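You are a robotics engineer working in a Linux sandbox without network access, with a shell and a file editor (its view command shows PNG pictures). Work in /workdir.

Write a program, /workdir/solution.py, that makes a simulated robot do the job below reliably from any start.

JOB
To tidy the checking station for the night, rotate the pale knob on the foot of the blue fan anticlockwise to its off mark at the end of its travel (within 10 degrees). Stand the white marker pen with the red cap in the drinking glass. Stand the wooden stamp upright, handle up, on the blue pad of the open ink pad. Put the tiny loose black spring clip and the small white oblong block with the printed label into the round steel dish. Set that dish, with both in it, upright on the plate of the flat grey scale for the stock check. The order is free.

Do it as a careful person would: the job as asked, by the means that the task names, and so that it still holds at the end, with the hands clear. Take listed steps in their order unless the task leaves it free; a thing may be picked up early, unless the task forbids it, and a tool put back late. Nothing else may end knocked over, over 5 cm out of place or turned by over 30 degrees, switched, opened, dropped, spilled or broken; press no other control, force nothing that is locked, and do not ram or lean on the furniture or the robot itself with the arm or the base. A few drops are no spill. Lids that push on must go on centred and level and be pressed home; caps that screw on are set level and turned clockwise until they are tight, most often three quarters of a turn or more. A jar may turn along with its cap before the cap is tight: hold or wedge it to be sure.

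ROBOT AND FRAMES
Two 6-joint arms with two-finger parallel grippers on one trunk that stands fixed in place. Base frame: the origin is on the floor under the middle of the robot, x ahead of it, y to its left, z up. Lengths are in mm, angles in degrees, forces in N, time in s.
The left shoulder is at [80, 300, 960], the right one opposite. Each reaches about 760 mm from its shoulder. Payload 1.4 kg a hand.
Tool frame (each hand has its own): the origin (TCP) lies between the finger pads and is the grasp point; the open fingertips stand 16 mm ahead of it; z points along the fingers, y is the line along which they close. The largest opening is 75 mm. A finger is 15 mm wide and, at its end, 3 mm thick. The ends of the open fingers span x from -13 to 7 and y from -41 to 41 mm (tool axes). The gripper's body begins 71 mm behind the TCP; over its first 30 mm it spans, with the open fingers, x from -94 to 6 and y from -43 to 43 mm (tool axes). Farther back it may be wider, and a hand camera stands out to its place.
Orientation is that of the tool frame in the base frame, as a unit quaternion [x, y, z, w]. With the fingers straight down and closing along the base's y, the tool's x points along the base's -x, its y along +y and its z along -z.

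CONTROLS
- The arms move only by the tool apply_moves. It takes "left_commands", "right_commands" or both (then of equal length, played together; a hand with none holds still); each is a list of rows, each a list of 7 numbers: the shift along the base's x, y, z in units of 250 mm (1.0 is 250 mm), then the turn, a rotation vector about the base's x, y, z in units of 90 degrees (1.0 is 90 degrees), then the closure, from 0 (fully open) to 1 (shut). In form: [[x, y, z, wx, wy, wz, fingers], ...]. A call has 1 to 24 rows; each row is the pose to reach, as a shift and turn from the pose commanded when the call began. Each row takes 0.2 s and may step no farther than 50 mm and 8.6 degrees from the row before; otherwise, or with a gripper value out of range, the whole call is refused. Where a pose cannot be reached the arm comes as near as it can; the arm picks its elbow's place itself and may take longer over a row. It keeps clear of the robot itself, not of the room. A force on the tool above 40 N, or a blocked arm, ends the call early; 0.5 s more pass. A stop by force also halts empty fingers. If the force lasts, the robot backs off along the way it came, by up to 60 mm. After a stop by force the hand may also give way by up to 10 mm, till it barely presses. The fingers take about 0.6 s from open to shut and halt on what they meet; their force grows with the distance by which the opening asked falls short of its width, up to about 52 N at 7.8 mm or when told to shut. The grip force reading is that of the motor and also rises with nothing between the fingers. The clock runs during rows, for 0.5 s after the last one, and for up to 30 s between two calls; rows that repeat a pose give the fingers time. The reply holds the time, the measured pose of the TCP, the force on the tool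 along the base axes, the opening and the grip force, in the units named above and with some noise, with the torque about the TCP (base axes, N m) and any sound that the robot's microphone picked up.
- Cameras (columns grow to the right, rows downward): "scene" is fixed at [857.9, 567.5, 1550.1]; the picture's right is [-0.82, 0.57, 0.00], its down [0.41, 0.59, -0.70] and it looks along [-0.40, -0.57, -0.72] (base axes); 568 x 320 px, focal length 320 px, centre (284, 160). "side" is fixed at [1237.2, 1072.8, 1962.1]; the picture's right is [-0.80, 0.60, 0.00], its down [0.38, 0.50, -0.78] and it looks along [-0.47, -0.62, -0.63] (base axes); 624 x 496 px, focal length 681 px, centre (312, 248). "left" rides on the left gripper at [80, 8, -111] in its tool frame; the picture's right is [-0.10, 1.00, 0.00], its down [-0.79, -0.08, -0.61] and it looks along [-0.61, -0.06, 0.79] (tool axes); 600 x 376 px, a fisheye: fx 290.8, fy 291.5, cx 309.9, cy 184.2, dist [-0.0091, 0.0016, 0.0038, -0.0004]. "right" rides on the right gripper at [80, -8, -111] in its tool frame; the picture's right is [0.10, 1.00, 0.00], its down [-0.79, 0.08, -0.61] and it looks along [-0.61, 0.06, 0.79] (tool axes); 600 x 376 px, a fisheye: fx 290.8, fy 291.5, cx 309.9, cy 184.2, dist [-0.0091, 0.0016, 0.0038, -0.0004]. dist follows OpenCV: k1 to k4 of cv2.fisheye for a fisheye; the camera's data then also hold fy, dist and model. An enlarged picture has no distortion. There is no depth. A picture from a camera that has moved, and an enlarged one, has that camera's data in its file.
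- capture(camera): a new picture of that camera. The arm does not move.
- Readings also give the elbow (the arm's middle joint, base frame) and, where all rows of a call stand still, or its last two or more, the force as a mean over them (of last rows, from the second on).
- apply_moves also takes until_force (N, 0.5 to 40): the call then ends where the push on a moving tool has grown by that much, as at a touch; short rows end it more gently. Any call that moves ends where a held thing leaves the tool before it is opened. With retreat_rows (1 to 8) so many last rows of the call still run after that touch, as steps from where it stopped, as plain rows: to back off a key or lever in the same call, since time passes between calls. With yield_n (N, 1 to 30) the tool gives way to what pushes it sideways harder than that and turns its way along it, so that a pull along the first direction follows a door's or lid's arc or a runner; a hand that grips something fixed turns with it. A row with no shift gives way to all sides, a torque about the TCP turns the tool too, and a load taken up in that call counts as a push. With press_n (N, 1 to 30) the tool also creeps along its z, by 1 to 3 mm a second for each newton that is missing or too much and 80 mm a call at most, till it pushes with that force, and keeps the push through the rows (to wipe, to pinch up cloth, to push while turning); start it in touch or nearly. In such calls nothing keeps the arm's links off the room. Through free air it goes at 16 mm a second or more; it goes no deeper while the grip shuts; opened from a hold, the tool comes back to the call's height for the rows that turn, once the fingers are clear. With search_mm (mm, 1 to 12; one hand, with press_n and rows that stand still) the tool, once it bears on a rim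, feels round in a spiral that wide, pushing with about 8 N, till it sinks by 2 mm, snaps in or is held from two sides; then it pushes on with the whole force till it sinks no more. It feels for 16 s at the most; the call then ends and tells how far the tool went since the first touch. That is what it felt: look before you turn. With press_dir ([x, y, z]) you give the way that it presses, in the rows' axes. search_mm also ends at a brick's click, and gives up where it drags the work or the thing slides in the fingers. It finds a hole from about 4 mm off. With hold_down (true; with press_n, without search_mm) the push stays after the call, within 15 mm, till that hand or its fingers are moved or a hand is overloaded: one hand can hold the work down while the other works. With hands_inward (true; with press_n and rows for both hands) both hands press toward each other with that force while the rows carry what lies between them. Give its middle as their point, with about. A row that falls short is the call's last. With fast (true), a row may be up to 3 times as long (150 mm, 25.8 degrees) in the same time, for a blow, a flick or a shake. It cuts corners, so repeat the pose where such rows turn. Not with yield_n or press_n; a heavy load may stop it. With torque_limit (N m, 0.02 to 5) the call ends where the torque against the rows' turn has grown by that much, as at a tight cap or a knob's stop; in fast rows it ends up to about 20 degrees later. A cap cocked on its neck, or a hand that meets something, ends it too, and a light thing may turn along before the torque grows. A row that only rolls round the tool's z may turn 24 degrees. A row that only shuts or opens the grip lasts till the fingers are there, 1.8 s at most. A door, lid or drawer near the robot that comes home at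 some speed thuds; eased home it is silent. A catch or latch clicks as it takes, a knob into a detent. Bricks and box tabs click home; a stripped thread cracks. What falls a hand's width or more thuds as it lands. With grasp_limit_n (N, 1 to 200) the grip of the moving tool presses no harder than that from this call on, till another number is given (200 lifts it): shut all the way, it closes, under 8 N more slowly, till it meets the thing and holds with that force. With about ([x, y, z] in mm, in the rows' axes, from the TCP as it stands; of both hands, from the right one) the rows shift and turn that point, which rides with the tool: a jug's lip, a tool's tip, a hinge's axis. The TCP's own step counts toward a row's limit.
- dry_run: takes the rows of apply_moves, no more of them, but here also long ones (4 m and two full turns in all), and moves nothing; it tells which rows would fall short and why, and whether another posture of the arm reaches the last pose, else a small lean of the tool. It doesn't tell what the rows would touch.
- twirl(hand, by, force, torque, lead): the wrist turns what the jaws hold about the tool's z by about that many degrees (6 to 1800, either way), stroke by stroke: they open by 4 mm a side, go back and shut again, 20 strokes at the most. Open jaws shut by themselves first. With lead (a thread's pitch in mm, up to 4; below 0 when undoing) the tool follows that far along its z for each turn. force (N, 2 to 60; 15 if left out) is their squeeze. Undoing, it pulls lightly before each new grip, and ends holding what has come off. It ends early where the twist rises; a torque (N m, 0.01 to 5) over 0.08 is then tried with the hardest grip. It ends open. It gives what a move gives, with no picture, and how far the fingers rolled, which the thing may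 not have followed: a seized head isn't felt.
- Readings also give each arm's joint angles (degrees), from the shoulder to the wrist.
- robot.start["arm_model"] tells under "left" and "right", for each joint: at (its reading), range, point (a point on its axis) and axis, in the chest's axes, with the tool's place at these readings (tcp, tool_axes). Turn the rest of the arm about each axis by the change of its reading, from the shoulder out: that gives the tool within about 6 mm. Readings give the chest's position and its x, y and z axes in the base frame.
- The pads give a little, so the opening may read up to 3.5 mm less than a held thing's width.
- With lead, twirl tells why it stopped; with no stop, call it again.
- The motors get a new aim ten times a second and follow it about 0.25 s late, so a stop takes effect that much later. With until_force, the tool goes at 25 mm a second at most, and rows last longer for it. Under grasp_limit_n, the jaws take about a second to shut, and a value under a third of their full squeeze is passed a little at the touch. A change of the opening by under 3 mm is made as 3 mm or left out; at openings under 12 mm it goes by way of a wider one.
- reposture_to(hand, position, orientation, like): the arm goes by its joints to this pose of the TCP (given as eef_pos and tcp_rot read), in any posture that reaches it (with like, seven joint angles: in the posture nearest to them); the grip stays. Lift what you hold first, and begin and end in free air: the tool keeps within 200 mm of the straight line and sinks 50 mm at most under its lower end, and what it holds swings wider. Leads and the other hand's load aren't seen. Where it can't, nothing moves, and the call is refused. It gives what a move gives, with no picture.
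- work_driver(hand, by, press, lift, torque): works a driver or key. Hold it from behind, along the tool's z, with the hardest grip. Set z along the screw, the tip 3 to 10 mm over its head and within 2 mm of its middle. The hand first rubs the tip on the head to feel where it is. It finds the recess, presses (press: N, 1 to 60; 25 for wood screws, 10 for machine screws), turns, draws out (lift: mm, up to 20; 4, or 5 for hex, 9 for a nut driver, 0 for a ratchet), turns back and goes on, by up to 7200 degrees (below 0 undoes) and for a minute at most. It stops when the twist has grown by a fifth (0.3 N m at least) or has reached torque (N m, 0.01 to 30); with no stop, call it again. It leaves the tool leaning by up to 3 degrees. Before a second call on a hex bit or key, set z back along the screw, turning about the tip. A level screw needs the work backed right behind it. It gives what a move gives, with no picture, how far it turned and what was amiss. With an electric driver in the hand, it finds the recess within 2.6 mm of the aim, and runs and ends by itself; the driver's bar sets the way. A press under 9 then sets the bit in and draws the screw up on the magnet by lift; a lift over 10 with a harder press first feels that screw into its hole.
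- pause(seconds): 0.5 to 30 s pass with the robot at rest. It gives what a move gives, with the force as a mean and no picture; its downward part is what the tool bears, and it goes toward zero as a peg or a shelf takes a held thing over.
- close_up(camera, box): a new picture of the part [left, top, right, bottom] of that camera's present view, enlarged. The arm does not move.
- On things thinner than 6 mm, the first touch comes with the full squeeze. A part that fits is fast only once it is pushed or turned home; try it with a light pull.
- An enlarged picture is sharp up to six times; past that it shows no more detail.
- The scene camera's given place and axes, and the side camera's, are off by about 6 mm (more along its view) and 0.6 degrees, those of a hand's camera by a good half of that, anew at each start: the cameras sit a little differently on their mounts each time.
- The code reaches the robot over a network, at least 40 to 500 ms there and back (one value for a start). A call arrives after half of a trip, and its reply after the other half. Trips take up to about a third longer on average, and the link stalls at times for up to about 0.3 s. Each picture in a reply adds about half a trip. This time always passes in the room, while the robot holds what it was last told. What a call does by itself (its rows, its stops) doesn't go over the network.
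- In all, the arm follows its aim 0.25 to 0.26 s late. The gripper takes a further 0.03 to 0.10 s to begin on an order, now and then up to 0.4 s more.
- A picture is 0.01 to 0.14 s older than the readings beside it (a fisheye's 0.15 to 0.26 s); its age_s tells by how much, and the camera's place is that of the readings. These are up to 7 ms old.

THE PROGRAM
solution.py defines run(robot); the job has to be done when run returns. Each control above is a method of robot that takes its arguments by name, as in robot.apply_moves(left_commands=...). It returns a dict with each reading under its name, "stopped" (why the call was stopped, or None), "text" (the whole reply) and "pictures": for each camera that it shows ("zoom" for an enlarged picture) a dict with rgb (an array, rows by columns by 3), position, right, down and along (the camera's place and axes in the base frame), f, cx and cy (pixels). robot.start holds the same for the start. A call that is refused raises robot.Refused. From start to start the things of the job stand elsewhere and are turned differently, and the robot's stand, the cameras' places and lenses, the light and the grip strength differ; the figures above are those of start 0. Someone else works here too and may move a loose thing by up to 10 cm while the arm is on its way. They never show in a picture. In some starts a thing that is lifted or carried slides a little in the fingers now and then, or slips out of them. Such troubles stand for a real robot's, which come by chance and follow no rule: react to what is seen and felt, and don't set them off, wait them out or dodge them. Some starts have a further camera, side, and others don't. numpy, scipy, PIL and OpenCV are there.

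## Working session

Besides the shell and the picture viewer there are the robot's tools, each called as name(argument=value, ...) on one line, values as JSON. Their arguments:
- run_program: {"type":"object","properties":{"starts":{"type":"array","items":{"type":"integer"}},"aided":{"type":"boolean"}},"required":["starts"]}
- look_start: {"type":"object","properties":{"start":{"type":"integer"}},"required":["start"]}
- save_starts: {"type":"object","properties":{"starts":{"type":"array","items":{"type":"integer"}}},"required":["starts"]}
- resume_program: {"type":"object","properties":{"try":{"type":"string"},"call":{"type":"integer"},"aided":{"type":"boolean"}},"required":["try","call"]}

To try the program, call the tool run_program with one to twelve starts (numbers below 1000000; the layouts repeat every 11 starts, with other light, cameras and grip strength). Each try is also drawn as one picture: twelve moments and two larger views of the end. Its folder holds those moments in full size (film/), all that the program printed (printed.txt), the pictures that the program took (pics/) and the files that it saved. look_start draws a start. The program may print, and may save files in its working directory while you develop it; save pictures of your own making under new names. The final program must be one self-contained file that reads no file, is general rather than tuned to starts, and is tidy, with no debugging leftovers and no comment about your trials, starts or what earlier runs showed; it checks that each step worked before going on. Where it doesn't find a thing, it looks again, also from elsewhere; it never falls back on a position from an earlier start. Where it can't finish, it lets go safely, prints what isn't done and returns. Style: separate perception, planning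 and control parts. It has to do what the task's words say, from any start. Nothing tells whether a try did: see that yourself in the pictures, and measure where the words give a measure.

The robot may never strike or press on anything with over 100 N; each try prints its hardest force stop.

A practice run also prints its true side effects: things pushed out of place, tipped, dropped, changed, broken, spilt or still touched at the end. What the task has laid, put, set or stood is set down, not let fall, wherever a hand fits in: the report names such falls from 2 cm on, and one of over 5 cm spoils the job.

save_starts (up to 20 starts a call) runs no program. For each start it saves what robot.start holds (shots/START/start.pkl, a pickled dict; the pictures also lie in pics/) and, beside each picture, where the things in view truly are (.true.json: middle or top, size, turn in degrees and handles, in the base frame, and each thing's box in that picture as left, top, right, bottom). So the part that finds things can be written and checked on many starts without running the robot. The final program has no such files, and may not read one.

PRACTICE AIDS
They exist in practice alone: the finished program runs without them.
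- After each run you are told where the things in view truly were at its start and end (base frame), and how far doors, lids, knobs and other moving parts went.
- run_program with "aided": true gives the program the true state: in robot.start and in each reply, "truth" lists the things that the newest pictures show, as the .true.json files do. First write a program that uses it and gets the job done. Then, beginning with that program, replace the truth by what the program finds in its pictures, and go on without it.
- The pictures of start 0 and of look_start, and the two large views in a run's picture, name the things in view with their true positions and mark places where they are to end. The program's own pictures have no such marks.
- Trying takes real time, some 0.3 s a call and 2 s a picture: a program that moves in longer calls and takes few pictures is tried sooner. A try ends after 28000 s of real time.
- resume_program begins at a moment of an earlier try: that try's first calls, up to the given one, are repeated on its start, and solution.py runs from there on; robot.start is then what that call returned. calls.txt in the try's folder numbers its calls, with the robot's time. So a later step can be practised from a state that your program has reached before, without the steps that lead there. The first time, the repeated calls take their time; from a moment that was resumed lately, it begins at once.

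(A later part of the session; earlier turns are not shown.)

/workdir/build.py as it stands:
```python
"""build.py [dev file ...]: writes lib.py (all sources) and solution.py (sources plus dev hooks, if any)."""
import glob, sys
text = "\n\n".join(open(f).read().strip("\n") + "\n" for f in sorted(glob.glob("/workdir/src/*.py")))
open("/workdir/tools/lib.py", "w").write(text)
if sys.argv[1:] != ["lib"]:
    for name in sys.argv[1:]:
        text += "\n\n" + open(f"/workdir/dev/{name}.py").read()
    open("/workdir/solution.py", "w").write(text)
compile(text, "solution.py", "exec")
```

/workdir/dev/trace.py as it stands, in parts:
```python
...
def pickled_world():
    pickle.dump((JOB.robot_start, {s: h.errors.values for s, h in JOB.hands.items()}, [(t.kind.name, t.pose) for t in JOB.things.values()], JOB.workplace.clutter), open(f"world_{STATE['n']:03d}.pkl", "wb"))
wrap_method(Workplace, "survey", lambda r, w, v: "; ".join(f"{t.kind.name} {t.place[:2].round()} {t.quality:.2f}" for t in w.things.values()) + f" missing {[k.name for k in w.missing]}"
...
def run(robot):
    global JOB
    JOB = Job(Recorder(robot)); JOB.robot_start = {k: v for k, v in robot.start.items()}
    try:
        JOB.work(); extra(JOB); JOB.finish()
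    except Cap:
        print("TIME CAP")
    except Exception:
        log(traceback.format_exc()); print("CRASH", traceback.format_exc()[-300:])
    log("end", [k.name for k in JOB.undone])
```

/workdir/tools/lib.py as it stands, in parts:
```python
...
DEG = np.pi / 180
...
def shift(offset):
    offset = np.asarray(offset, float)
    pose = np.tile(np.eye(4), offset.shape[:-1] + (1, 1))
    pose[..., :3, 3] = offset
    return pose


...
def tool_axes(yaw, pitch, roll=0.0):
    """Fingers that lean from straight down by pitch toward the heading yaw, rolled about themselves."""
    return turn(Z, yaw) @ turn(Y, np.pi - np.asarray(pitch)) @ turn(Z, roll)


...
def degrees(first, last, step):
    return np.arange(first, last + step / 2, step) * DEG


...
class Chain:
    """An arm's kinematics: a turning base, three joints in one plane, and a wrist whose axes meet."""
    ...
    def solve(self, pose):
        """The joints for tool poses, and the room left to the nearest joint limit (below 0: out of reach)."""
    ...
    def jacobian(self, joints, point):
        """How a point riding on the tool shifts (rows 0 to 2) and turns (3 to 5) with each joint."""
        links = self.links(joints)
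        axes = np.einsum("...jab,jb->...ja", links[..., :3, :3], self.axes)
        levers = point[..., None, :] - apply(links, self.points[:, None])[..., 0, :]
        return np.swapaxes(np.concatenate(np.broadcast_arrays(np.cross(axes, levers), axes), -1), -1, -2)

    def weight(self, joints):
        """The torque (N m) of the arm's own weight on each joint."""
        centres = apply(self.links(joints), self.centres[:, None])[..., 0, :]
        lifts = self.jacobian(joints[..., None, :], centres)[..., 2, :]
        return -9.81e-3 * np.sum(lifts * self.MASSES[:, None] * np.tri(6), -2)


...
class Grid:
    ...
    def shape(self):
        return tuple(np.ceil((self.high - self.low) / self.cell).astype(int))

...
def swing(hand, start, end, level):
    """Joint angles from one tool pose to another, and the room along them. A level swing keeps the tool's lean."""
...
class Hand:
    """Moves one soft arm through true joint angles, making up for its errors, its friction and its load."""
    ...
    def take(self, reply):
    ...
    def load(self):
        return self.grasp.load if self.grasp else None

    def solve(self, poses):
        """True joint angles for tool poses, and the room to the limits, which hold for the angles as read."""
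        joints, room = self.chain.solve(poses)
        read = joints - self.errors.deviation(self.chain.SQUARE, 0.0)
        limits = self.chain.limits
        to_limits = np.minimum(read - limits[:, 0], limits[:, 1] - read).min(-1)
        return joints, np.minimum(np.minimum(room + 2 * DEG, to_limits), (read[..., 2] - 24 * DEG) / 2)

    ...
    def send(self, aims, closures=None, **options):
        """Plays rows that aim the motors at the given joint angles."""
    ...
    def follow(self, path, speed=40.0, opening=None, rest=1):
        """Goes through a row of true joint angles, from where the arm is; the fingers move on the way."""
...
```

```bash
cd /workdir; ls runs/010_start111 | head -50; sed -n 118,135p runs/010_start111/calls.txt | cut -c1-400; for s in 104 105 112; do tail -22 runs/010_start$s/log.txt | cut -c1-200; done
```

```text
calls.txt
film
film.png
fit_107_knob_knob.pkl
fit_107_knob_knob_0.jpg
fit_107_knob_knob_1.jpg
fit_118_standby_knob.pkl
fit_118_standby_knob_0.jpg
fit_143_knob_knob.pkl
fit_143_knob_knob_0.jpg
fit_143_knob_knob_1.jpg
fit_154_standby_knob.pkl
fit_154_standby_knob_0.jpg
fit_178_knob_knob.pkl
fit_178_knob_knob_0.jpg
fit_178_knob_knob_1.jpg
fit_189_standby_knob.pkl
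fit_189_standby_knob_0.jpg
fit_219_knob_knob.pkl
fit_219_knob_knob_0.jpg
fit_219_knob_knob_1.jpg
log.txt
pics
printed.txt
solution.py
survey_042.pkl
world_219.pkl
118 173.8 s close_up
119 175.9 s apply_moves
120 176.9 s apply_moves
121 177.9 s apply_moves
122 178.9 s apply_moves
123 179.9 s apply_moves
124 182.1 s apply_moves
125 184.1 s apply_moves
126 186.1 s apply_moves
127 188.1 s apply_moves
128 189.9 s apply_moves
129 191.7 s apply_moves
130 193.9 s apply_moves
131 196.7 s apply_moves
132 196.8 s capture
133 197.9 s pause
134 198.0 s capture
135 199.2 s pause
[144 256s] angle left 0 off [-0.1  0.1  2.4] F 1.5 felt [-5.1, -1.2, 1.9] 
[145 258s] angle left -13 off [ 1.  -0.8  5.4] F 0.8 felt [-6.4, -2.4, 2.1] 
[146 260s] plan_route 1 legs to r [660. -95. 873.] p50 j5 24 j6 -68 r17 
[153 268s] calib [ 0.1 -0.1 -0.2] support 266 model [-0.  0.  0.]
[154 268s] plan_route 1 legs to r [667. -62. 870.] p60 j5 43 j6 93 r19 
[157 276s] calib [-0.2  0.1 -0.2] support 234 model [-0. -0.  0.]
[158 276s] read_knob knob [ 748.9 -102.2  808.6] yaw 127 tilt 0 q0.95 e2.9 v2 true [ 743. -127.  807.] setting 2.0 true 0.3 
[158 276s] attempt ==== knob True cpu 16.1
[158 276s] plan_route 2 legs to r [ 430. -300.  980.] p20 j5 0 j6 0 r27 
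[161 285s] line [ 430. -240.  980.] miss [-1.1  0.5 -0.5] 
[162 288s] line [ 430. -300.  940.] miss [ 0.8  0.6 -0.8] 
[163 290s] line [ 430. -300.  980.] miss [-0.6 -0.3  1.4] 
[164 291s]   REPLY apply_moves stopped in row 1 (right hand): the force on the tool changed by as much as was asked; the commanded pose now lies on the row's line, as far along as the tool got ["stopp
[164 291s] STOP the right arm was stopped (stopped in row 1 (right hand): the force on the tool changed by as much as was asked; the commanded pose now lies on the row's line, as far along as the tool
[166 293s]   REPLY reposture_to None []
[166 293s] resumed [-0.2  0.  -0. ]
[167 295s] line [ 430. -300.  980.] miss [ 0.  -0.6  0.8] 
[168 297s] line [ 430. -240.  980.] miss [ 0.1  0.8 -0.3] 
[169 299s] line [ 430. -300.  940.] miss [-0.8 -0.9  0.3] 
[170 301s] line [ 430. -300.  980.] miss [-1.3 -0.1 -1.8] 
[170 301s] plan_route 1 legs to r [ 230. -430. 1000.] p20 j5 0 j6 -1 r20 
[171 304s] end []
[119 194s] angle left 0 off [ 1.6 -2.2 -1.6] F 1.5 felt [-6.4, -1.9, 1.7] 
[120 196s] angle left -1 off [ 0.8 -0.9 -3.5] F 3.0 felt [-4.4, -2.9, 2.7] 
[121 199s] plan_route 1 legs to r [ 619. -258.  854.] p50 j5 26 j6 -65 r33 
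[128 206s] calib [ 0.3  0.5 -0.9] support 254 model [ 0.  -0.1  0.1]
[129 206s] plan_route 2 legs to r [ 593. -260.  871.] p60 j5 22 j6 104 r16 
[135 216s] calib [-0.3  0.1 -0.3] support 194 model [ 0.  -0.   0.1]
[136 216s] read_knob knob [ 679.2 -289.6  808.6] yaw 123 tilt 0 q0.99 e2.9 v2 true [ 693. -277.  807.] setting 1.1 true 0.7 
[136 216s] attempt ==== knob True cpu 12.2
[136 216s] plan_route 2 legs to r [ 430. -300.  980.] p20 j5 -0 j6 1 r32 
[139 226s] line [ 430. -240.  980.] miss [-1.8 -0.5  0.4] 
[140 228s] line [ 430. -300.  940.] miss [-0.6  0.8  0.3] 
[141 230s] line [ 430. -300.  980.] miss [-1.2  0.  -1.3] 
[142 231s]   REPLY apply_moves stopped in row 1 (right hand): the force on the tool changed by as much as was asked; the commanded pose now lies on the row's line, as far along as the tool got ["stopp
[142 231s] STOP the right arm was stopped (stopped in row 1 (right hand): the force on the tool changed by as much as was asked; the commanded pose now lies on the row's line, as far along as the tool
[144 233s]   REPLY reposture_to None []
[144 233s] resumed [-0.2 -0.  -0. ]
[145 235s] line [ 430. -300.  980.] miss [-1.  -0.3 -1.3] 
[146 237s] line [ 430. -240.  980.] miss [-0.3 -0.4 -0.2] 
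[147 239s] line [ 430. -300.  940.] miss [-0.9  0.3 -1.6] 
[148 241s] line [ 430. -300.  980.] miss [-0.3  0.2 -1. ] 
[148 241s] plan_route 1 legs to r [ 230. -430. 1000.] p20 j5 -0 j6 -2 r25 
[149 244s] end []
[142 233s] angle left -3 off [ 0.8 -0.8 -2.3] F 0.9 felt [-6.4, -2.7, 1.8] 
[143 235s] angle left -6 off [ 1.1 -1.  -2.5] F 2.4 felt [-7.1, -2.6, 2.1] 
[144 237s] plan_route 1 legs to r [ 647. -159.  873.] p50 j5 24 j6 -67 r25 
[151 244s] calib [-0.   0.  -0.6] support 262 model [-0.1  0.   0.1]
[152 244s] plan_route 2 legs to r [ 645. -161.  871.] p60 j5 21 j6 103 r12 
[161 258s] calib [ 0.2  0.1 -0.1] support 199 model [ 0.  -0.   0.1]
[162 258s] read_knob knob [ 734.5 -175.   808.6] yaw 126 tilt 0 q0.99 e2.9 v2 true [ 743. -177.  807.] setting -0.2 true 0.2 
[162 258s] attempt ==== knob True cpu 12.9
[162 258s] plan_route 2 legs to r [ 430. -300.  980.] p20 j5 -0 j6 -0 r32 
[165 267s] line [ 430. -240.  980.] miss [-1.  -1.1 -1.5] 
[166 270s] line [ 430. -300.  940.] miss [-0.9 -0.2 -2. ] 
[167 272s] line [ 430. -300.  980.] miss [-1.2 -0.8 -2.4] 
[168 273s]   REPLY apply_moves stopped in row 1 (right hand): the force on the tool changed by as much as was asked; the commanded pose now lies on the row's line, as far along as the tool got ["stopp
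[168 273s] STOP the right arm was stopped (stopped in row 1 (right hand): the force on the tool changed by as much as was asked; the commanded pose now lies on the row's line, as far along as the tool
[170 275s]   REPLY reposture_to None []
[170 275s] resumed [-0. -0.  0.]
[171 276s] line [ 430. -300.  980.] miss [-0.6 -0.4  0.2] 
[172 279s] line [ 430. -240.  980.] miss [-0.7 -0.  -0.5] 
[173 281s] line [ 430. -300.  940.] miss [-1.6  0.1 -3.8] 
[174 283s] line [ 430. -300.  980.] miss [-0.7  0.6  0.1] 
[174 283s] plan_route 1 legs to r [ 230. -430. 1000.] p20 j5 -0 j6 -2 r25 
[175 286s] end []
```

```bash
cd /workdir; cat > dev/stairs.py <<'EOF'
def run(robot):
    import pickle
    hand = Hand(robot, "left"); data = []
    for target in (shift([680, 330, 950]) @ tool_axes(0, 69 * DEG, -90 * DEG), shift([450, 250, 900]) @ tool_axes(0, 10 * DEG)):
        hand.follow(swing(hand, hand.pose, target, False)[0], 45)
        base = hand.read_joints.copy()
        seq = [-2.5, 1.0] + [1.1, 1.2, 1.3, 1.3, 1.3] + list(np.arange(1.1, -1.0, -0.2)) + list(np.arange(-0.7, 1.0, 0.2)) + [-0.5, 1.0, -1.0, 1.5, 2.0, 2.5, 0.5, 0.0, -0.5]
        for s in seq:
            hand.send(np.tile(base + s * DEG, (2, 1)))
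            data.append(np.r_[s, np.degrees(hand.read_joints - base)])
        hand.take(robot.pause(seconds=5)); data.append(np.r_[s, np.degrees(hand.read_joints - base)])
    pickle.dump(np.array(data), open("stairs.pkl", "wb"))
EOF
python build.py stairs; sed -i 's/pickle.dump((JOB.robot_start, {s: h.errors.values for s, h in JOB.hands.items()}, \[(t.kind.name, t.pose) for t in JOB.things.values()\], JOB.workplace.clutter)/pickle.dump((JOB.robot_start, {s: h.errors.values for s, h in JOB.hands.items()}, [(t.kind.name, t.pose) for t in JOB.things.values()], JOB.workplace.clutter.away)/; s/JOB.robot_start = {k: v for k, v in robot.start.items()}/JOB.robot_start = {k: ({c: {a: b for a, b in p.items() if a != "rgb"} for c, p in v.items()} if k == "pictures" else v) for k, v in robot.start.items()}/' dev/trace.py; grep -n "robot_start" dev/trace.py | cut -c1-250
```

```text
72:    pickle.dump((JOB.robot_start, {s: h.errors.values for s, h in JOB.hands.items()}, [(t.kind.name, t.pose) for t in JOB.things.values()], JOB.workplace.clutter.away), open(f"world_{STATE['n']:03d}.pkl", "wb"))
98:    JOB = Job(Recorder(robot)); JOB.robot_start = {k: ({c: {a: b for a, b in p.items() if a != "rgb"} for c, p in v.items()} if k == "pictures" else v) for k, v in robot.start.items()}
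```

run_program(starts=[104,105,111,112], aided=true)

```text
start 104: the program ran to its end; ended at 101 s after 76 calls; force stops 0; side effects: none; picture: runs/011_start104/film.png
truly, at the start (base frame, mm): desk fan speed dial middle [743.0, -127.0, 807.0], turned to 80.0 degrees (shut 0.0, open 120.0); marker pen middle [426.0, 263.0, 769.0], turned -143.0 degrees; tumbler middle [672.0, 127.0, 806.0], turned 114.0 degrees; rubber stamp middle [439.0, 363.0, 799.0], turned -65.0 degrees; ink pad top [443.0, 116.0, 774.0], turned -76.0 degrees; spare clip middle [652.0, 0.0, 767.0], turned -90.0 degrees; steel parts dish middle [470.0, -282.0, 781.0], turned 75.0 degrees; LED driver middle [600.0, -230.0, 771.0], turned -90.0 degrees; check scale pan top [503.0, -50.0, 778.0], turned -90.0 degrees; check scale tare button middle [399.0, -105.0, 779.0], slid to -0.0 (shut 0.0, open 2.0); ink pad middle [478.0, 125.0, 768.0], turned -76.0 degrees; check scale middle [485.0, -50.0, 769.0], turned -90.0 degrees; spring clip middle [683.0, 473.0, 783.0], turned to -0.0 degrees (shut 0.0, open 145.0); downlight housing middle [665.0, 550.0, 780.0], turned -77.0 degrees; housing's polybag middle [682.0, 538.0, 775.0]; desk fan middle [783.0, -184.0, 959.0], turned -145.0 degrees
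truly, at the end (base frame, mm): desk fan speed dial middle [743.0, -127.0, 807.0], turned to 80.0 degrees (shut 0.0, open 120.0); marker pen middle [426.0, 263.0, 769.0], turned -143.0 degrees; tumbler middle [672.0, 127.0, 806.0], turned 114.0 degrees; rubber stamp middle [439.0, 363.0, 799.0], turned -65.0 degrees; ink pad top [443.0, 116.0, 774.0], turned -76.0 degrees; spare clip middle [652.0, 0.0, 767.0], turned -90.0 degrees; steel parts dish middle [470.0, -282.0, 781.0], turned 75.0 degrees; LED driver middle [600.0, -230.0, 771.0], turned -90.0 degrees; check scale pan top [503.0, -50.0, 778.0], turned -90.0 degrees; ink pad middle [478.0, 125.0, 768.0], turned -76.0 degrees; check scale tare button middle [399.0, -105.0, 779.0], slid to -0.0 (shut 0.0, open 2.0); check scale middle [485.0, -50.0, 769.0], turned -90.0 degrees; spring clip middle [683.0, 473.0, 783.0], turned to -0.0 degrees (shut 0.0, open 145.0); count key middle [726.0, 5.0, 818.0], slid to -0.0 (shut 0.0, open 7.0); downlight housing middle [665.0, 550.0, 780.0], turned -77.0 degrees; housing's polybag middle [682.0, 538.0, 775.0]
truly, parts that move: desk fan speed dial turns from 0 (shut) to 120 (open) degrees: 80 at the start, 80 to 80 on the way, 80 at the end; check scale tare button slides from 0 (shut) to 2 (open) mm: -0 at the start, -0 to -0 on the way, -0 at the end; spring clip turns from 0 (shut) to 145 (open) degrees: -0 at the start, -0 to -0 on the way, -0 at the end; spring clip turns from 0 (shut) to 145 (open) degrees: -0 at the start, -0 to -0 on the way, -0 at the end; spring clip turns from 0 (shut) to 145 (open) degrees: -0 at the start, -0 to -0 on the way, -0 at the end; count key slides from 0 (shut) to 7 (open) mm: -0 at the start, -0 to -0 on the way, -0 at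 the end

start 105: the program ran to its end; ended at 96 s after 76 calls; force stops 0; side effects: none; picture: runs/011_start105/film.png
truly, at the start (base frame, mm): desk fan speed dial middle [693.0, -277.0, 807.0], turned to 80.0 degrees (shut 0.0, open 120.0); marker pen middle [330.0, 20.0, 769.0], turned -90.0 degrees; tumbler middle [620.0, 123.0, 806.0], turned 99.0 degrees; crate stand middle [102.0, 1765.0, 305.0], turned -90.0 degrees; rubber stamp middle [328.0, 184.0, 799.0], turned -111.0 degrees; ink pad top [431.0, 54.0, 774.0], turned -89.0 degrees; spare clip middle [602.0, -150.0, 767.0], turned -90.0 degrees; steel parts dish middle [376.0, -414.0, 781.0], turned -113.0 degrees; LED driver middle [527.0, -369.0, 771.0], turned -94.0 degrees; check scale pan top [453.0, -200.0, 778.0], turned -90.0 degrees; check scale tare button middle [349.0, -255.0, 779.0], slid to -0.0 (shut 0.0, open 2.0); check scale middle [435.0, -200.0, 769.0], turned -90.0 degrees; spring clip middle [633.0, 323.0, 783.0], turned to -0.0 degrees (shut 0.0, open 145.0); downlight housing middle [615.0, 400.0, 780.0], turned -77.0 degrees; housing's polybag middle [632.0, 388.0, 775.0]; ink pad middle [467.0, 55.0, 768.0], turned -89.0 degrees
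truly, at the end (base frame, mm): desk fan speed dial middle [693.0, -277.0, 807.0], turned to 80.0 degrees (shut 0.0, open 120.0); marker pen middle [330.0, 20.0, 769.0], turned -90.0 degrees; tumbler middle [620.0, 123.0, 806.0], turned 99.0 degrees; crate stand middle [102.0, 1765.0, 305.0], turned -90.0 degrees; rubber stamp middle [328.0, 184.0, 799.0], turned -111.0 degrees; ink pad top [431.0, 54.0, 774.0], turned -89.0 degrees; spare clip middle [602.0, -150.0, 767.0], turned -90.0 degrees; steel parts dish middle [376.0, -414.0, 781.0], turned -113.0 degrees; LED driver middle [527.0, -369.0, 771.0], turned -94.0 degrees; check scale pan top [453.0, -200.0, 778.0], turned -90.0 degrees; check scale tare button middle [349.0, -255.0, 779.0], slid to -0.0 (shut 0.0, open 2.0); check scale middle [435.0, -200.0, 769.0], turned -90.0 degrees; spring clip middle [633.0, 323.0, 783.0], turned to -0.0 degrees (shut 0.0, open 145.0); ink pad middle [467.0, 55.0, 768.0], turned -89.0 degrees; downlight housing middle [615.0, 400.0, 780.0], turned -77.0 degrees; housing's polybag middle [632.0, 388.0, 775.0]
truly, parts that move: desk fan speed dial turns from 0 (shut) to 120 (open) degrees: 80 at the start, 80 to 80 on the way, 80 at the end; check scale tare button slides from 0 (shut) to 2 (open) mm: -0 at the start, -0 to -0 on the way, -0 at the end; spring clip turns from 0 (shut) to 145 (open) degrees: -0 at the start, -0 to -0 on the way, -0 at the end; spring clip turns from 0 (shut) to 145 (open) degrees: -0 at the start, -0 to -0 on the way, -0 at the end; spring clip turns from 0 (shut) to 145 (open) degrees: -0 at the start, -0 to -0 on the way, -0 at the end

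start 111: the program ran to its end; ended at 93 s after 76 calls; force stops 0; side effects: none; picture: runs/011_start111/film.png
truly, at the start (base frame, mm): desk fan speed dial middle [743.0, -127.0, 807.0], turned to 80.0 degrees (shut 0.0, open 120.0); marker pen middle [410.0, 225.0, 769.0], turned -171.0 degrees; tumbler middle [702.0, 205.0, 806.0], turned -127.0 degrees; rubber stamp middle [528.0, 242.0, 799.0], turned -83.0 degrees; ink pad top [481.0, 113.0, 774.0], turned -88.0 degrees; spare clip middle [652.0, 0.0, 767.0], turned -90.0 degrees; steel parts dish middle [428.0, -282.0, 781.0], turned 170.0 degrees; LED driver middle [572.0, -198.0, 771.0], turned 103.0 degrees; check scale pan top [503.0, -50.0, 778.0], turned -90.0 degrees; check scale tare button middle [399.0, -105.0, 779.0], slid to -0.0 (shut 0.0, open 2.0); ink pad middle [517.0, 114.0, 768.0], turned -88.0 degrees; check scale middle [485.0, -50.0, 769.0], turned -90.0 degrees; spring clip middle [683.0, 473.0, 783.0], turned to -0.0 degrees (shut 0.0, open 145.0); downlight housing middle [665.0, 550.0, 780.0], turned -77.0 degrees; housing's polybag middle [682.0, 538.0, 775.0]; desk fan middle [783.0, -184.0, 959.0], turned -145.0 degrees
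truly, at the end (base frame, mm): desk fan speed dial middle [743.0, -127.0, 807.0], turned to 80.0 degrees (shut 0.0, open 120.0); marker pen middle [410.0, 225.0, 769.0], turned -171.0 degrees; tumbler middle [702.0, 205.0, 806.0], turned -127.0 degrees; rubber stamp middle [528.0, 242.0, 799.0], turned -83.0 degrees; ink pad top [481.0, 113.0, 774.0], turned -88.0 degrees; spare clip middle [652.0, 0.0, 767.0], turned -90.0 degrees; steel parts dish middle [428.0, -282.0, 781.0], turned 170.0 degrees; LED driver middle [572.0, -198.0, 771.0], turned 103.0 degrees; check scale pan top [503.0, -50.0, 778.0], turned -90.0 degrees; ink pad middle [517.0, 114.0, 768.0], turned -88.0 degrees; check scale tare button middle [399.0, -105.0, 779.0], slid to -0.0 (shut 0.0, open 2.0); check scale middle [485.0, -50.0, 769.0], turned -90.0 degrees; spring clip middle [683.0, 473.0, 783.0], turned to -0.0 degrees (shut 0.0, open 145.0); count key middle [726.0, 5.0, 818.0], slid to -0.0 (shut 0.0, open 7.0); downlight housing middle [665.0, 550.0, 780.0], turned -77.0 degrees; housing's polybag middle [682.0, 538.0, 775.0]
truly, parts that move: desk fan speed dial turns from 0 (shut) to 120 (open) degrees: 80 at the start, 80 to 80 on the way, 80 at the end; check scale tare button slides from 0 (shut) to 2 (open) mm: -0 at the start, -0 to -0 on the way, -0 at the end; spring clip turns from 0 (shut) to 145 (open) degrees: -0 at the start, -0 to -0 on the way, -0 at the end; spring clip turns from 0 (shut) to 145 (open) degrees: -0 at the start, -0 to -0 on the way, -0 at the end; spring clip turns from 0 (shut) to 145 (open) degrees: -0 at the start, -0 to -0 on the way, -0 at the end; count key slides from 0 (shut) to 7 (open) mm: -0 at the start, -0 to -0 on the way, -0 at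 the end

start 112: the program ran to its end; ended at 97 s after 76 calls; force stops 0; side effects: none; picture: runs/011_start112/film.png
truly, at the start (base frame, mm): desk fan speed dial middle [743.0, -177.0, 807.0], turned to 80.0 degrees (shut 0.0, open 120.0); marker pen middle [441.0, 243.0, 769.0], turned 105.0 degrees; tumbler middle [703.0, 211.0, 806.0], turned -75.0 degrees; rubber stamp middle [590.0, 257.0, 799.0], turned -87.0 degrees; ink pad top [476.0, 97.0, 774.0], turned -118.0 degrees; spare clip middle [652.0, -50.0, 767.0], turned -90.0 degrees; steel parts dish middle [430.0, -318.0, 781.0], turned -11.0 degrees; LED driver middle [563.0, -317.0, 771.0], turned 84.0 degrees; check scale pan top [503.0, -100.0, 778.0], turned -90.0 degrees; check scale tare button middle [399.0, -155.0, 779.0], slid to -0.0 (shut 0.0, open 2.0); check scale middle [485.0, -100.0, 769.0], turned -90.0 degrees; ink pad middle [508.0, 80.0, 768.0], turned -118.0 degrees; spring clip middle [683.0, 423.0, 783.0], turned to -0.0 degrees (shut 0.0, open 145.0); downlight housing middle [665.0, 500.0, 780.0], turned -77.0 degrees; housing's polybag middle [682.0, 488.0, 775.0]; spring clip middle [647.0, 577.0, 783.0], turned to -0.0 degrees (shut 0.0, open 145.0)
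truly, at the end (base frame, mm): desk fan speed dial middle [743.0, -177.0, 807.0], turned to 80.0 degrees (shut 0.0, open 120.0); marker pen middle [441.0, 243.0, 769.0], turned 105.0 degrees; tumbler middle [703.0, 211.0, 806.0], turned -75.0 degrees; rubber stamp middle [590.0, 257.0, 799.0], turned -87.0 degrees; ink pad top [476.0, 97.0, 774.0], turned -118.0 degrees; spare clip middle [652.0, -50.0, 767.0], turned -90.0 degrees; steel parts dish middle [430.0, -318.0, 781.0], turned -11.0 degrees; LED driver middle [563.0, -317.0, 771.0], turned 84.0 degrees; check scale pan top [503.0, -100.0, 778.0], turned -90.0 degrees; check scale tare button middle [399.0, -155.0, 779.0], slid to -0.0 (shut 0.0, open 2.0); ink pad middle [508.0, 80.0, 768.0], turned -118.0 degrees; check scale middle [485.0, -100.0, 769.0], turned -90.0 degrees; spring clip middle [683.0, 423.0, 783.0], turned to -0.0 degrees (shut 0.0, open 145.0); downlight housing middle [665.0, 500.0, 780.0], turned -77.0 degrees; housing's polybag middle [682.0, 488.0, 775.0]; desk fan middle [783.0, -234.0, 959.0], turned -145.0 degrees
truly, parts that move: desk fan speed dial turns from 0 (shut) to 120 (open) degrees: 80 at the start, 80 to 80 on the way, 80 at the end; check scale tare button slides from 0 (shut) to 2 (open) mm: -0 at the start, -0 to -0 on the way, -0 at the end; spring clip turns from 0 (shut) to 145 (open) degrees: -0 at the start, -0 to -0 on the way, -0 at the end; spring clip turns from 0 (shut) to 145 (open) degrees: -0 at the start, -0 to -0 on the way, -0 at the end; spring clip turns from 0 (shut) to 145 (open) degrees: -0 at the start, -0 to -0 on the way, -0 at the end
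```

```bash
cd /workdir; cat > /tmp/st.py <<'EOF'
import pickle, numpy as np
np.set_printoptions(precision=2, suppress=True, linewidth=200)
D=[pickle.load(open(f'runs/011_start{s}/stairs.pkl','rb')) for s in (104,105,111,112)]
for i in range(len(D[0])):
    print(f"{D[0][i,0]:5.1f} |", " | ".join(" ".join(f"{x:5.2f}" for x in d[i,0]-d[i,1:]) for d in D[:4] ) )
EOF
python /tmp/st.py
```

```text
 -2.5 | -0.24 -1.07 -0.29 -1.11 -0.47 -0.09 | -0.21 -0.82 -0.42 -0.83 -0.48 -0.13 | -0.38 -1.03 -0.59 -0.75 -0.61 -0.16 | -0.14 -0.88 -0.59 -0.64 -0.06 -0.18
  1.0 |  0.15  0.96  0.39  0.12  0.02  0.47 | -0.17  0.78  0.61  0.38 -0.14  0.05 | -0.08  0.84  0.55  0.42 -0.01  0.14 | -0.03  0.86  0.55  0.28  0.18 -0.02
  1.1 |  0.15  0.62  0.23  0.44  0.03  0.48 | -0.03  0.58  0.47  0.30  0.12  0.05 |  0.01  0.63  0.50  0.40  0.06  0.32 |  0.09  0.84  0.52  0.14  0.31  0.04
  1.2 |  0.26  0.69  0.34  0.22  0.15  0.52 |  0.09  0.50  0.60  0.33  0.23  0.19 |  0.13  0.64  0.33  0.07  0.22  0.37 |  0.10  0.90  0.38  0.12  0.35  0.23
  1.3 |  0.27  0.49  0.21  0.67  0.25  0.45 |  0.17  0.50  0.74  0.35  0.39  0.44 |  0.12  0.66  0.31  0.19  0.27  0.52 |  0.19  0.82  0.49 -0.20  0.54  0.31
  1.3 |  0.31  0.47  0.33  0.44  0.39  0.50 |  0.16  0.51  0.70  0.38  0.38  0.43 |  0.13  0.68  0.28  0.21  0.27  0.52 |  0.19  0.81  0.48 -0.18  0.54  0.31
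  1.3 |  0.30  0.46  0.32  0.46  0.38  0.50 |  0.16  0.49  0.69  0.42  0.38  0.43 |  0.13  0.67  0.28  0.22  0.27  0.52 |  0.18  0.80  0.47 -0.16  0.53  0.31
  1.1 |  0.08  0.32 -0.02 -0.12  0.03  0.33 |  0.04  0.38  0.45 -0.24  0.10  0.12 |  0.06  0.45  0.14 -0.08  0.14  0.31 |  0.09  0.57  0.16  0.08  0.20 -0.11
  0.9 | -0.01  0.09 -0.04 -0.36 -0.10  0.27 | -0.09  0.15  0.29 -0.39 -0.10 -0.02 | -0.11  0.30 -0.03 -0.42 -0.19  0.04 | -0.04  0.43 -0.15  0.12 -0.10 -0.29
  0.7 | -0.05 -0.07 -0.13 -0.24 -0.24  0.05 | -0.19 -0.03 -0.05 -0.35 -0.31 -0.22 | -0.19  0.04 -0.22 -0.40 -0.23 -0.07 | -0.16  0.25 -0.24 -0.29 -0.16  0.09
  0.5 | -0.23 -0.26 -0.35 -0.31 -0.52 -0.18 | -0.18 -0.20 -0.14 -0.36 -0.41 -0.40 | -0.33 -0.04 -0.56  0.02 -0.47 -0.23 | -0.28  0.03 -0.39 -0.34 -0.33 -0.17
  0.3 | -0.20 -0.48 -0.50 -0.22 -0.04 -0.24 | -0.21 -0.40 -0.28  0.02 -0.23 -0.18 | -0.01 -0.30 -0.32 -0.57  0.21 -0.21 | -0.26 -0.19 -0.40 -0.42 -0.47 -0.41
  0.1 | -0.31 -0.59 -0.53 -0.44 -0.42 -0.26 | -0.28 -0.53 -0.20 -0.24 -0.35 -0.32 | -0.14 -0.43 -0.54 -0.45 -0.09 -0.12 | -0.13 -0.36 -0.06 -0.69 -0.13 -0.11
 -0.1 | -0.30 -0.75 -0.51 -0.12 -0.60 -0.24 | -0.35 -0.74 -0.44 -0.28 -0.54 -0.51 | -0.16 -0.64 -0.45 -0.28 -0.15 -0.30 | -0.28 -0.53 -0.23 -0.40 -0.47 -0.12
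 -0.3 | -0.19 -0.89 -0.53 -0.29 -0.38 -0.05 | -0.16 -0.91 -0.54 -0.36 -0.11 -0.38 | -0.16 -0.76 -0.54 -0.14 -0.34 -0.37 | -0.09 -0.71 -0.46 -0.29 -0.09 -0.07
 -0.5 | -0.22 -0.96 -0.42 -0.54 -0.44 -0.31 | -0.25 -0.79 -0.59 -0.48 -0.31 -0.24 | -0.13 -0.94 -0.35 -0.47 -0.19 -0.21 | -0.13 -0.84 -0.42 -0.55 -0.24 -0.27
 -0.7 | -0.04 -1.05 -0.62 -0.28 -0.07 -0.19 | -0.11 -0.93 -0.66  0.22 -0.10 -0.32 | -0.24 -0.91 -0.33 -0.43 -0.28 -0.38 | -0.13 -0.99 -0.36 -0.25 -0.15 -0.17
 -0.9 | -0.26 -0.89 -0.55 -0.44 -0.48 -0.14 | -0.28 -0.92 -0.54  0.09 -0.27 -0.38 | -0.05 -1.04 -0.20 -0.69 -0.01 -0.37 | -0.18 -0.98 -0.32 -0.39 -0.29 -0.14
 -0.7 | -0.10 -0.77 -0.31 -0.21 -0.19 -0.05 | -0.13 -0.70 -0.27  0.02 -0.18 -0.23 | -0.04 -0.76  0.04 -0.30  0.06 -0.10 | -0.08 -0.74 -0.20 -0.15 -0.17  0.03
 -0.5 |  0.08 -0.58 -0.17  0.07 -0.01  0.14 | -0.02 -0.51 -0.04  0.21  0.03  0.07 |  0.11 -0.62  0.23 -0.11  0.27  0.05 |  0.05 -0.51  0.06 -0.27  0.07  0.15
 -0.3 |  0.05 -0.37  0.09  0.03 -0.21  0.32 |  0.12 -0.39  0.20  0.25  0.25  0.12 |  0.26 -0.46  0.44  0.06  0.49  0.19 |  0.14 -0.28  0.19 -0.31  0.22  0.32
 -0.1 |  0.23 -0.15  0.38 -0.10 -0.01  0.32 |  0.17 -0.13  0.28  0.41  0.33  0.18 |  0.17 -0.26  0.38  0.33  0.09  0.15 |  0.30 -0.17  0.42 -0.07  0.56  0.18
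  0.1 |  0.29  0.08  0.22 -0.34  0.10  0.42 |  0.15 -0.00  0.49  0.40  0.18  0.03 |  0.24 -0.08  0.23  0.41  0.29  0.18 |  0.15  0.06  0.42  0.23  0.08  0.21
  0.3 |  0.33  0.28  0.41 -0.12  0.20  0.34 |  0.26  0.18  0.24  0.18  0.32  0.29 |  0.28  0.08  0.33  0.35  0.41  0.22 |  0.22  0.22  0.46 -0.03  0.33  0.33
  0.5 |  0.30  0.44  0.38  0.23  0.29  0.49 |  0.35  0.39  0.45  0.26  0.42  0.35 |  0.27  0.30  0.35  0.00  0.48  0.47 |  0.33  0.40  0.58 -0.21  0.56  0.36
  0.7 |  0.18  0.60  0.21  0.20  0.17  0.26 |  0.27  0.59  0.57  0.36  0.44  0.31 |  0.21  0.50  0.31  0.25  0.29  0.11 |  0.22  0.56  0.35  0.14  0.30  0.12
  0.9 |  0.31  0.72  0.30  0.12  0.39  0.52 |  0.23  0.51  0.48  0.41  0.27  0.21 |  0.31  0.65  0.24  0.37  0.47  0.17 |  0.26  0.72  0.37 -0.13  0.47  0.15
 -0.5 | -0.36 -0.54 -0.54 -0.85 -0.26 -0.19 | -0.29 -0.76 -0.36 -0.63 -0.13 -0.12 | -0.31 -0.64 -0.84 -0.40 -0.16 -0.11 | -0.08 -0.54 -0.38 -0.69  0.05 -0.25
  1.0 |  0.30  0.78  0.53 -0.09  0.15  0.56 |  0.33  0.68  0.27  0.49  0.33  0.46 |  0.29  0.74  0.39  0.55  0.40  0.55 |  0.27  0.85  0.75 -0.11  0.32  0.50
 -1.0 | -0.64 -1.04 -0.32 -0.76 -0.80 -0.28 | -0.25 -1.06 -1.01 -0.25 -0.25 -0.26 | -0.20 -1.12 -0.91 -0.31 -0.31 -0.26 | -0.35 -0.99  0.02 -1.01 -0.49 -0.03
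  1.5 |  0.27  0.73  0.81  0.25  0.35  0.44 |  0.31  1.12 -0.09  1.06  0.47  0.38 |  0.08  0.98  0.44  0.07  0.16  0.11 |  0.14  0.58  0.82  0.55  0.44  0.25
  2.0 |  0.22  0.32  0.58 -0.18  0.27  0.32 |  0.22  0.62  0.20  0.56  0.23  0.31 |  0.16  0.71  0.04  0.39  0.06  0.28 |  0.16  0.60  0.26  0.53  0.17  0.29
  2.5 |  0.23  0.36  0.45  0.19  0.23  0.19 |  0.09  0.81  0.12  0.88  0.01  0.33 |  0.30  0.53  0.45  0.54  0.48  0.28 |  0.20  0.62  0.20 -0.07  0.30  0.27
  0.5 | -0.35 -1.41 -0.58 -0.40 -0.73 -0.22 | -0.26 -1.06 -0.62 -0.42 -0.34 -0.20 | -0.38 -1.14 -1.26 -0.13 -0.48 -0.38 | -0.13 -0.99 -0.28 -0.89  0.12 -0.06
  0.0 | -0.13 -0.98 -0.21 -0.68 -0.39 -0.16 | -0.09 -1.08 -0.13 -0.67 -0.13 -0.09 | -0.16 -0.71 -0.51 -0.39 -0.08 -0.32 | -0.27 -0.74 -0.35 -0.38 -0.43 -0.30
 -0.5 | -0.09 -0.92 -0.45 -0.55 -0.23 -0.13 | -0.02 -0.84 -0.56 -0.36  0.03 -0.16 | -0.13 -0.72 -0.59 -0.58  0.01 -0.04 | -0.06 -1.11 -0.64 -0.15 -0.02 -0.15
 -0.5 | -0.07 -0.85 -0.26 -0.81 -0.21 -0.12 |  0.01 -0.82 -0.53 -0.23  0.02 -0.24 | -0.13 -0.66 -0.55 -0.57 -0.10 -0.08 | -0.08 -1.00 -0.61 -0.21 -0.10 -0.12
 -2.5 | -0.23 -0.97 -0.08 -0.34 -0.19 -0.26 | -0.13 -0.50 -0.97 -0.16 -0.00 -0.07 | -0.28 -0.78  0.07 -0.58 -0.34 -0.41 | -0.07 -0.91  0.04 -0.54 -0.27 -0.22
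  1.0 |  0.22  0.49  0.32  0.21  0.12  0.61 |  0.39  0.39  0.46  0.20  0.25  0.65 |  0.06  0.71  0.30  0.25  0.17  0.33 |  0.15  0.64  0.35  0.18  0.30  0.29
  1.1 |  0.26  0.63  0.16  0.42  0.21  0.41 |  0.36  0.51  0.11  0.37  0.37  0.61 |  0.19  0.88  0.22  0.36  0.40  0.34 |  0.18  0.59  0.46  0.05  0.33  0.33
  1.2 |  0.38  0.77 -0.29  0.57  0.37  0.40 |  0.32  0.56  0.21  0.26  0.25  0.36 |  0.18  0.58  0.11  0.21  0.14  0.34 |  0.18  0.63  0.41  0.03  0.47  0.44
  1.3 |  0.35  0.72 -0.28  0.56  0.51  0.48 |  0.29  0.70  0.17  0.32  0.23  0.33 |  0.24  0.61 -0.27  0.29  0.31  0.27 |  0.25  0.40  0.60 -0.34  0.53  0.15
  1.3 |  0.34  0.71 -0.29  0.58  0.51  0.47 |  0.28  0.70  0.16  0.34  0.23  0.32 |  0.24  0.52 -0.24  0.12  0.33  0.15 |  0.25  0.40  0.60 -0.34  0.53  0.15
  1.3 |  0.34  0.63 -0.16  0.43  0.52  0.47 |  0.28  0.71  0.11  0.37  0.23  0.32 |  0.24  0.52 -0.24  0.12  0.33  0.15 |  0.24  0.41  0.56 -0.31  0.53  0.14
  1.1 |  0.04  0.46 -0.39  0.30  0.08  0.30 |  0.09  0.25  0.17 -0.17  0.09  0.24 |  0.09  0.36 -0.40 -0.03  0.24 -0.01 |  0.11  0.25  0.36 -0.34  0.19  0.02
  0.9 | -0.00  0.18 -0.37  0.20 -0.03  0.14 |  0.10 -0.00  0.45 -0.54 -0.01  0.13 | -0.14  0.29 -0.48  0.08 -0.16 -0.21 |  0.01  0.11  0.05 -0.37 -0.02 -0.19
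  0.7 | -0.06 -0.02 -0.54 -0.01 -0.10  0.08 | -0.04 -0.20  0.34 -0.36 -0.16 -0.12 | -0.22  0.02 -0.50 -0.10 -0.25 -0.30 | -0.11 -0.05 -0.10 -0.31 -0.14 -0.30
  0.5 | -0.21 -0.12 -0.77  0.09 -0.23 -0.19 | -0.24 -0.36  0.07 -0.43 -0.38 -0.31 | -0.17 -0.10 -0.29 -0.29 -0.15 -0.49 | -0.25 -0.29 -0.12 -0.30 -0.38 -0.44
  0.3 | -0.17 -0.27 -0.38 -0.16 -0.37 -0.25 | -0.27 -0.55 -0.11 -0.50 -0.35 -0.48 | -0.18 -0.38 -0.01 -0.50 -0.12 -0.17 | -0.39 -0.46 -0.17 -0.44 -0.58 -0.23
  0.1 | -0.17 -0.51 -0.40 -0.22 -0.22 -0.05 | -0.12 -0.77 -0.22 -0.37 -0.18 -0.00 | -0.24 -0.48 -0.28 -0.15 -0.27 -0.34 | -0.33 -0.69 -0.08 -0.41 -0.58 -0.18
 -0.1 | -0.35 -0.59 -0.47 -0.09 -0.37 -0.22 | -0.13 -0.88 -0.18 -0.42 -0.20 -0.25 | -0.37 -0.77 -0.06 -0.56 -0.48 -0.46 | -0.23 -0.82 -0.15 -0.41 -0.34 -0.34
 -0.3 | -0.23 -0.65 -0.44 -0.14 -0.14 -0.37 | -0.17 -0.87 -0.34 -0.38 -0.21 -0.41 | -0.19 -0.81 -0.22 -0.33 -0.23 -0.31 | -0.18 -0.85 -0.32 -0.21 -0.36 -0.52
 -0.5 | -0.33 -0.82 -0.31 -0.25 -0.47 -0.22 | -0.29 -0.80 -0.28 -0.29 -0.36 -0.30 | -0.17 -0.79 -0.12 -0.23 -0.39 -0.41 | -0.14 -0.81 -0.24 -0.20 -0.24 -0.16
 -0.7 | -0.24 -0.46 -0.64  0.31 -0.44 -0.37 | -0.20 -0.97 -0.18 -0.45 -0.33 -0.34 | -0.19 -0.80 -0.28 -0.16 -0.25 -0.22 | -0.30 -0.74  0.07 -0.14 -0.56 -0.42
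 -0.9 | -0.31 -0.57 -0.17 -0.18 -0.51 -0.09 | -0.20 -0.47 -0.22  0.05 -0.19 -0.14 | -0.10 -0.76 -0.30 -0.28 -0.13 -0.40 | -0.23 -0.95  0.09 -0.31 -0.63 -0.48
 -0.7 | -0.13 -0.40  0.09 -0.01 -0.32  0.08 | -0.01 -0.41  0.16 -0.26  0.06  0.04 | -0.02 -0.55 -0.09 -0.10  0.06 -0.20 | -0.12 -0.76  0.31 -0.23 -0.41 -0.14
 -0.5 | -0.06 -0.13 -0.11  0.29 -0.11  0.26 |  0.06 -0.24  0.12 -0.04  0.16  0.24 |  0.05 -0.20 -0.12  0.05  0.15  0.00 | -0.01 -0.50  0.27 -0.19 -0.08 -0.04
 -0.3 |  0.07 -0.01  0.15  0.28  0.08  0.16 |  0.05  0.06  0.09  0.27  0.10  0.37 |  0.11  0.01  0.03  0.27  0.10  0.19 |  0.22 -0.42  0.32 -0.07  0.05  0.20
 -0.1 |  0.11  0.17 -0.22  0.58  0.09  0.33 |  0.24  0.14 -0.12  0.30  0.25  0.44 |  0.21  0.11  0.03  0.40  0.21  0.31 |  0.18 -0.09  0.26  0.04  0.26  0.38
  0.1 |  0.30  0.46 -0.15  0.35  0.23  0.52 |  0.40  0.41 -0.00  0.15  0.36  0.49 |  0.19  0.17  0.42  0.08  0.22  0.53 |  0.10  0.08 -0.10  0.08  0.00 -0.01
  0.3 |  0.38  0.53 -0.04  0.43  0.42  0.26 |  0.26  0.55  0.12  0.34  0.31  0.61 |  0.21  0.45  0.42  0.13  0.16  0.22 |  0.24  0.29  0.06  0.20  0.32  0.12
  0.5 |  0.35  0.57 -0.07  0.50  0.20  0.49 |  0.27  0.59  0.18  0.26  0.41  0.39 |  0.27  0.69  0.02  0.41  0.29  0.40 |  0.27  0.37  0.33  0.10  0.43  0.27
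  0.7 |  0.32  0.75 -0.38  0.64  0.31  0.22 |  0.26  0.31  0.25 -0.02  0.28  0.62 |  0.19  0.66  0.06  0.38  0.17  0.22 |  0.32  0.43  0.35  0.03  0.58  0.44
  0.9 |  0.24  0.46 -0.38  0.31  0.18  0.37 |  0.24  0.60  0.11  0.30  0.32  0.27 |  0.00  0.56  0.28  0.13  0.08  0.28 |  0.02  0.52  0.44  0.03  0.19  0.28
 -0.5 | -0.15 -0.67 -0.42 -0.28 -0.45 -0.15 | -0.29 -0.80 -0.44 -0.23 -0.22 -0.09 | -0.05 -0.74 -0.54 -0.28  0.04 -0.21 | -0.26 -0.68 -0.46 -0.36 -0.47 -0.38
  1.0 |  0.40  0.54  0.56  0.17  0.20  0.32 |  0.33  0.68  0.52  0.09  0.30  0.36 |  0.06  0.34  0.78 -0.22  0.10  0.33 |  0.21  0.66  0.46 -0.07  0.33  0.36
 -1.0 | -0.21 -0.96 -0.55 -0.13 -0.20 -0.16 | -0.03 -1.15  0.16 -0.76 -0.15  0.02 | -0.31 -1.01 -0.72 -0.25 -0.20 -0.49 | -0.12 -0.99 -0.63 -0.27 -0.39 -0.17
  1.5 |  0.37  0.85  0.29  0.17  0.36  0.17 |  0.31  0.66  0.89 -0.02  0.21  0.25 | -0.07  0.41  0.50  0.12  0.12 -0.14 |  0.09  0.52  0.84 -0.06  0.22  0.14
  2.0 |  0.11  0.96 -0.39  0.51  0.25  0.24 |  0.41  0.35  0.77 -0.12  0.40  0.55 |  0.05  0.47  0.37  0.24  0.24  0.19 |  0.20  0.54  0.45  0.14  0.48  0.34
  2.5 | -0.04  0.88 -0.30  0.37  0.16  0.30 |  0.21  0.70  0.06  0.44  0.23  0.34 |  0.14  0.46  0.44  0.10  0.39  0.48 |  0.13  0.47  0.23 -0.07  0.31 -0.10
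  0.5 | -0.65 -0.35 -1.02 -0.06 -0.44 -0.63 | -0.29 -1.08 -0.23 -0.58 -0.46 -0.39 | -0.25 -1.10 -0.37 -0.26 -0.23 -0.24 | -0.17 -0.90 -0.19 -0.31 -0.38 -0.14
  0.0 | -0.41 -0.53 -0.34 -0.35 -0.39 -0.63 | -0.12 -0.95 -0.07 -0.49 -0.06 -0.13 | -0.16 -0.85 -0.23 -0.46 -0.21 -0.51 | -0.30 -1.02  0.10 -0.66 -0.55 -0.39
 -0.5 | -0.44 -0.15 -0.73  0.19 -0.60 -0.54 | -0.15 -1.18  0.23 -0.75 -0.21 -0.41 | -0.35 -0.88 -0.31 -0.18 -0.38 -0.47 | -0.25 -0.75 -0.33 -0.08 -0.49 -0.13
 -0.5 | -0.39 -0.13 -0.69  0.13 -0.60 -0.60 | -0.14 -1.14  0.26 -0.71 -0.22 -0.39 | -0.32 -0.80 -0.13 -0.32 -0.39 -0.44 | -0.23 -0.69 -0.35 -0.01 -0.50 -0.11
```

```bash
cd /workdir; python build.py lib; cat > /tmp/st2.py <<'EOF'
import sys; sys.path.insert(0,'tools')
import pickle, numpy as np
from lib import *
np.set_printoptions(precision=2, suppress=True, linewidth=200)
st=pickle.load(open('shots/0/start.pkl','rb'))
ch=Chain(st['arm_model']['left'], np.array(st['chest position']))
D=np.array([pickle.load(open(f'runs/011_start{s}/stairs.pkl','rb')) for s in (104,105,111,112)])
n=D.shape[1]//2
for k,target in enumerate((shift([680, 330, 950]) @ tool_axes(0, 69 * DEG, -90 * DEG), shift([450, 250, 900]) @ tool_axes(0, 10 * DEG))):
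    j=ch.solve(target)[0]; print('joints',np.degrees(j),'weight',ch.weight(j))
    L=D[:,k*n:(k+1)*n,:1]-D[:,k*n:(k+1)*n,1:]
    up=L[:,[1,2,3,4,25,26,28,30,31,32]]; dn=L[:,[0,14,15,16,17,27,29,33,34,35]]
    print(' up',up.mean((0,1)),up.std((0,1))); print(' dn',dn.mean((0,1)),dn.std((0,1)))
    print(' half',(up.mean(1)-dn.mean(1))/2); print(' off',(up.mean(1)+dn.mean(1))/2)
    J=ch.jacobian(j,target[:3,3])[:3]
    for a in (up,dn):
        e=np.radians(a-a.mean((0,1)))@J.T; print(' cart sd',e.std((0,1)))
print(st['left_tcp_rot'], st['left_eef_pos'], st['left_joint angles'], list(st))
EOF
python /tmp/st2.py
```

```text
joints [ -9.03  38.73  95.92 -23.41  81.57  86.74] weight [-0.   11.15  5.88  1.53  0.06 -0.06]
 up [0.17 0.68 0.41 0.29 0.25 0.3 ] [0.12 0.16 0.2  0.27 0.16 0.16]
 dn [-0.2  -0.92 -0.5  -0.48 -0.26 -0.21] [0.12 0.17 0.23 0.27 0.21 0.1 ]
 half [[0.24 0.8  0.43 0.39 0.31 0.3 ]
 [0.17 0.79 0.47 0.44 0.22 0.25]
 [0.18 0.79 0.48 0.38 0.24 0.27]
 [0.16 0.81 0.42 0.33 0.25 0.19]]
 off [[-0.01 -0.17 -0.02 -0.2  -0.11  0.12]
 [-0.02 -0.12 -0.07  0.07  0.01  0.02]
 [-0.03 -0.11 -0.13 -0.05 -0.    0.01]
 [ 0.   -0.07  0.05 -0.2   0.09  0.03]]
 cart sd [0.73 0.97 2.11]
 cart sd [0.71 0.95 2.37]
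joints [ 7.06 28.76 85.76 55.55 91.22  6.95] weight [-0.    9.34  5.29  0.3  -0.01 -0.  ]
 up [0.21 0.59 0.26 0.19 0.28 0.33] [0.12 0.15 0.34 0.22 0.12 0.16]
 dn [-0.23 -0.8  -0.3  -0.28 -0.32 -0.31] [0.11 0.22 0.28 0.22 0.16 0.16]
 half [[0.29 0.66 0.2  0.26 0.32 0.35]
 [0.25 0.71 0.29 0.29 0.25 0.33]
 [0.15 0.71 0.29 0.24 0.22 0.32]
 [0.19 0.7  0.32 0.15 0.41 0.28]]
 off [[-0.03  0.05 -0.27  0.13 -0.06  0.01]
 [ 0.06 -0.16  0.06 -0.11  0.03  0.1 ]
 [-0.05 -0.14 -0.01 -0.06 -0.01 -0.05]
 [-0.01 -0.16  0.14 -0.16 -0.03 -0.02]]
 cart sd [1.06 0.81 1.26]
 cart sd [1.11 0.67 1.22]
[0.006, 1.0, 0.004, -0.009] [392.9, 299.0, 889.5] [0.4, 26.6, 0.0, 92.6, 61.8, 90.4, -0.3] ['stopped', 'text', 'time_s', 'left_eef_pos', 'left_tcp_rot', 'left_contact_force', 'left_ft_torque', 'left_width', 'left_grasp_force', 'left_joint angles', 'left_elbow', 'right_eef_pos', 'right_tcp_rot', 'right_contact_force', 'right_ft_torque', 'right_width', 'right_grasp_force', 'right_joint angles', 'right_elbow', 'chest position', 'chest axes', 'pictures', 'arm_model']
```

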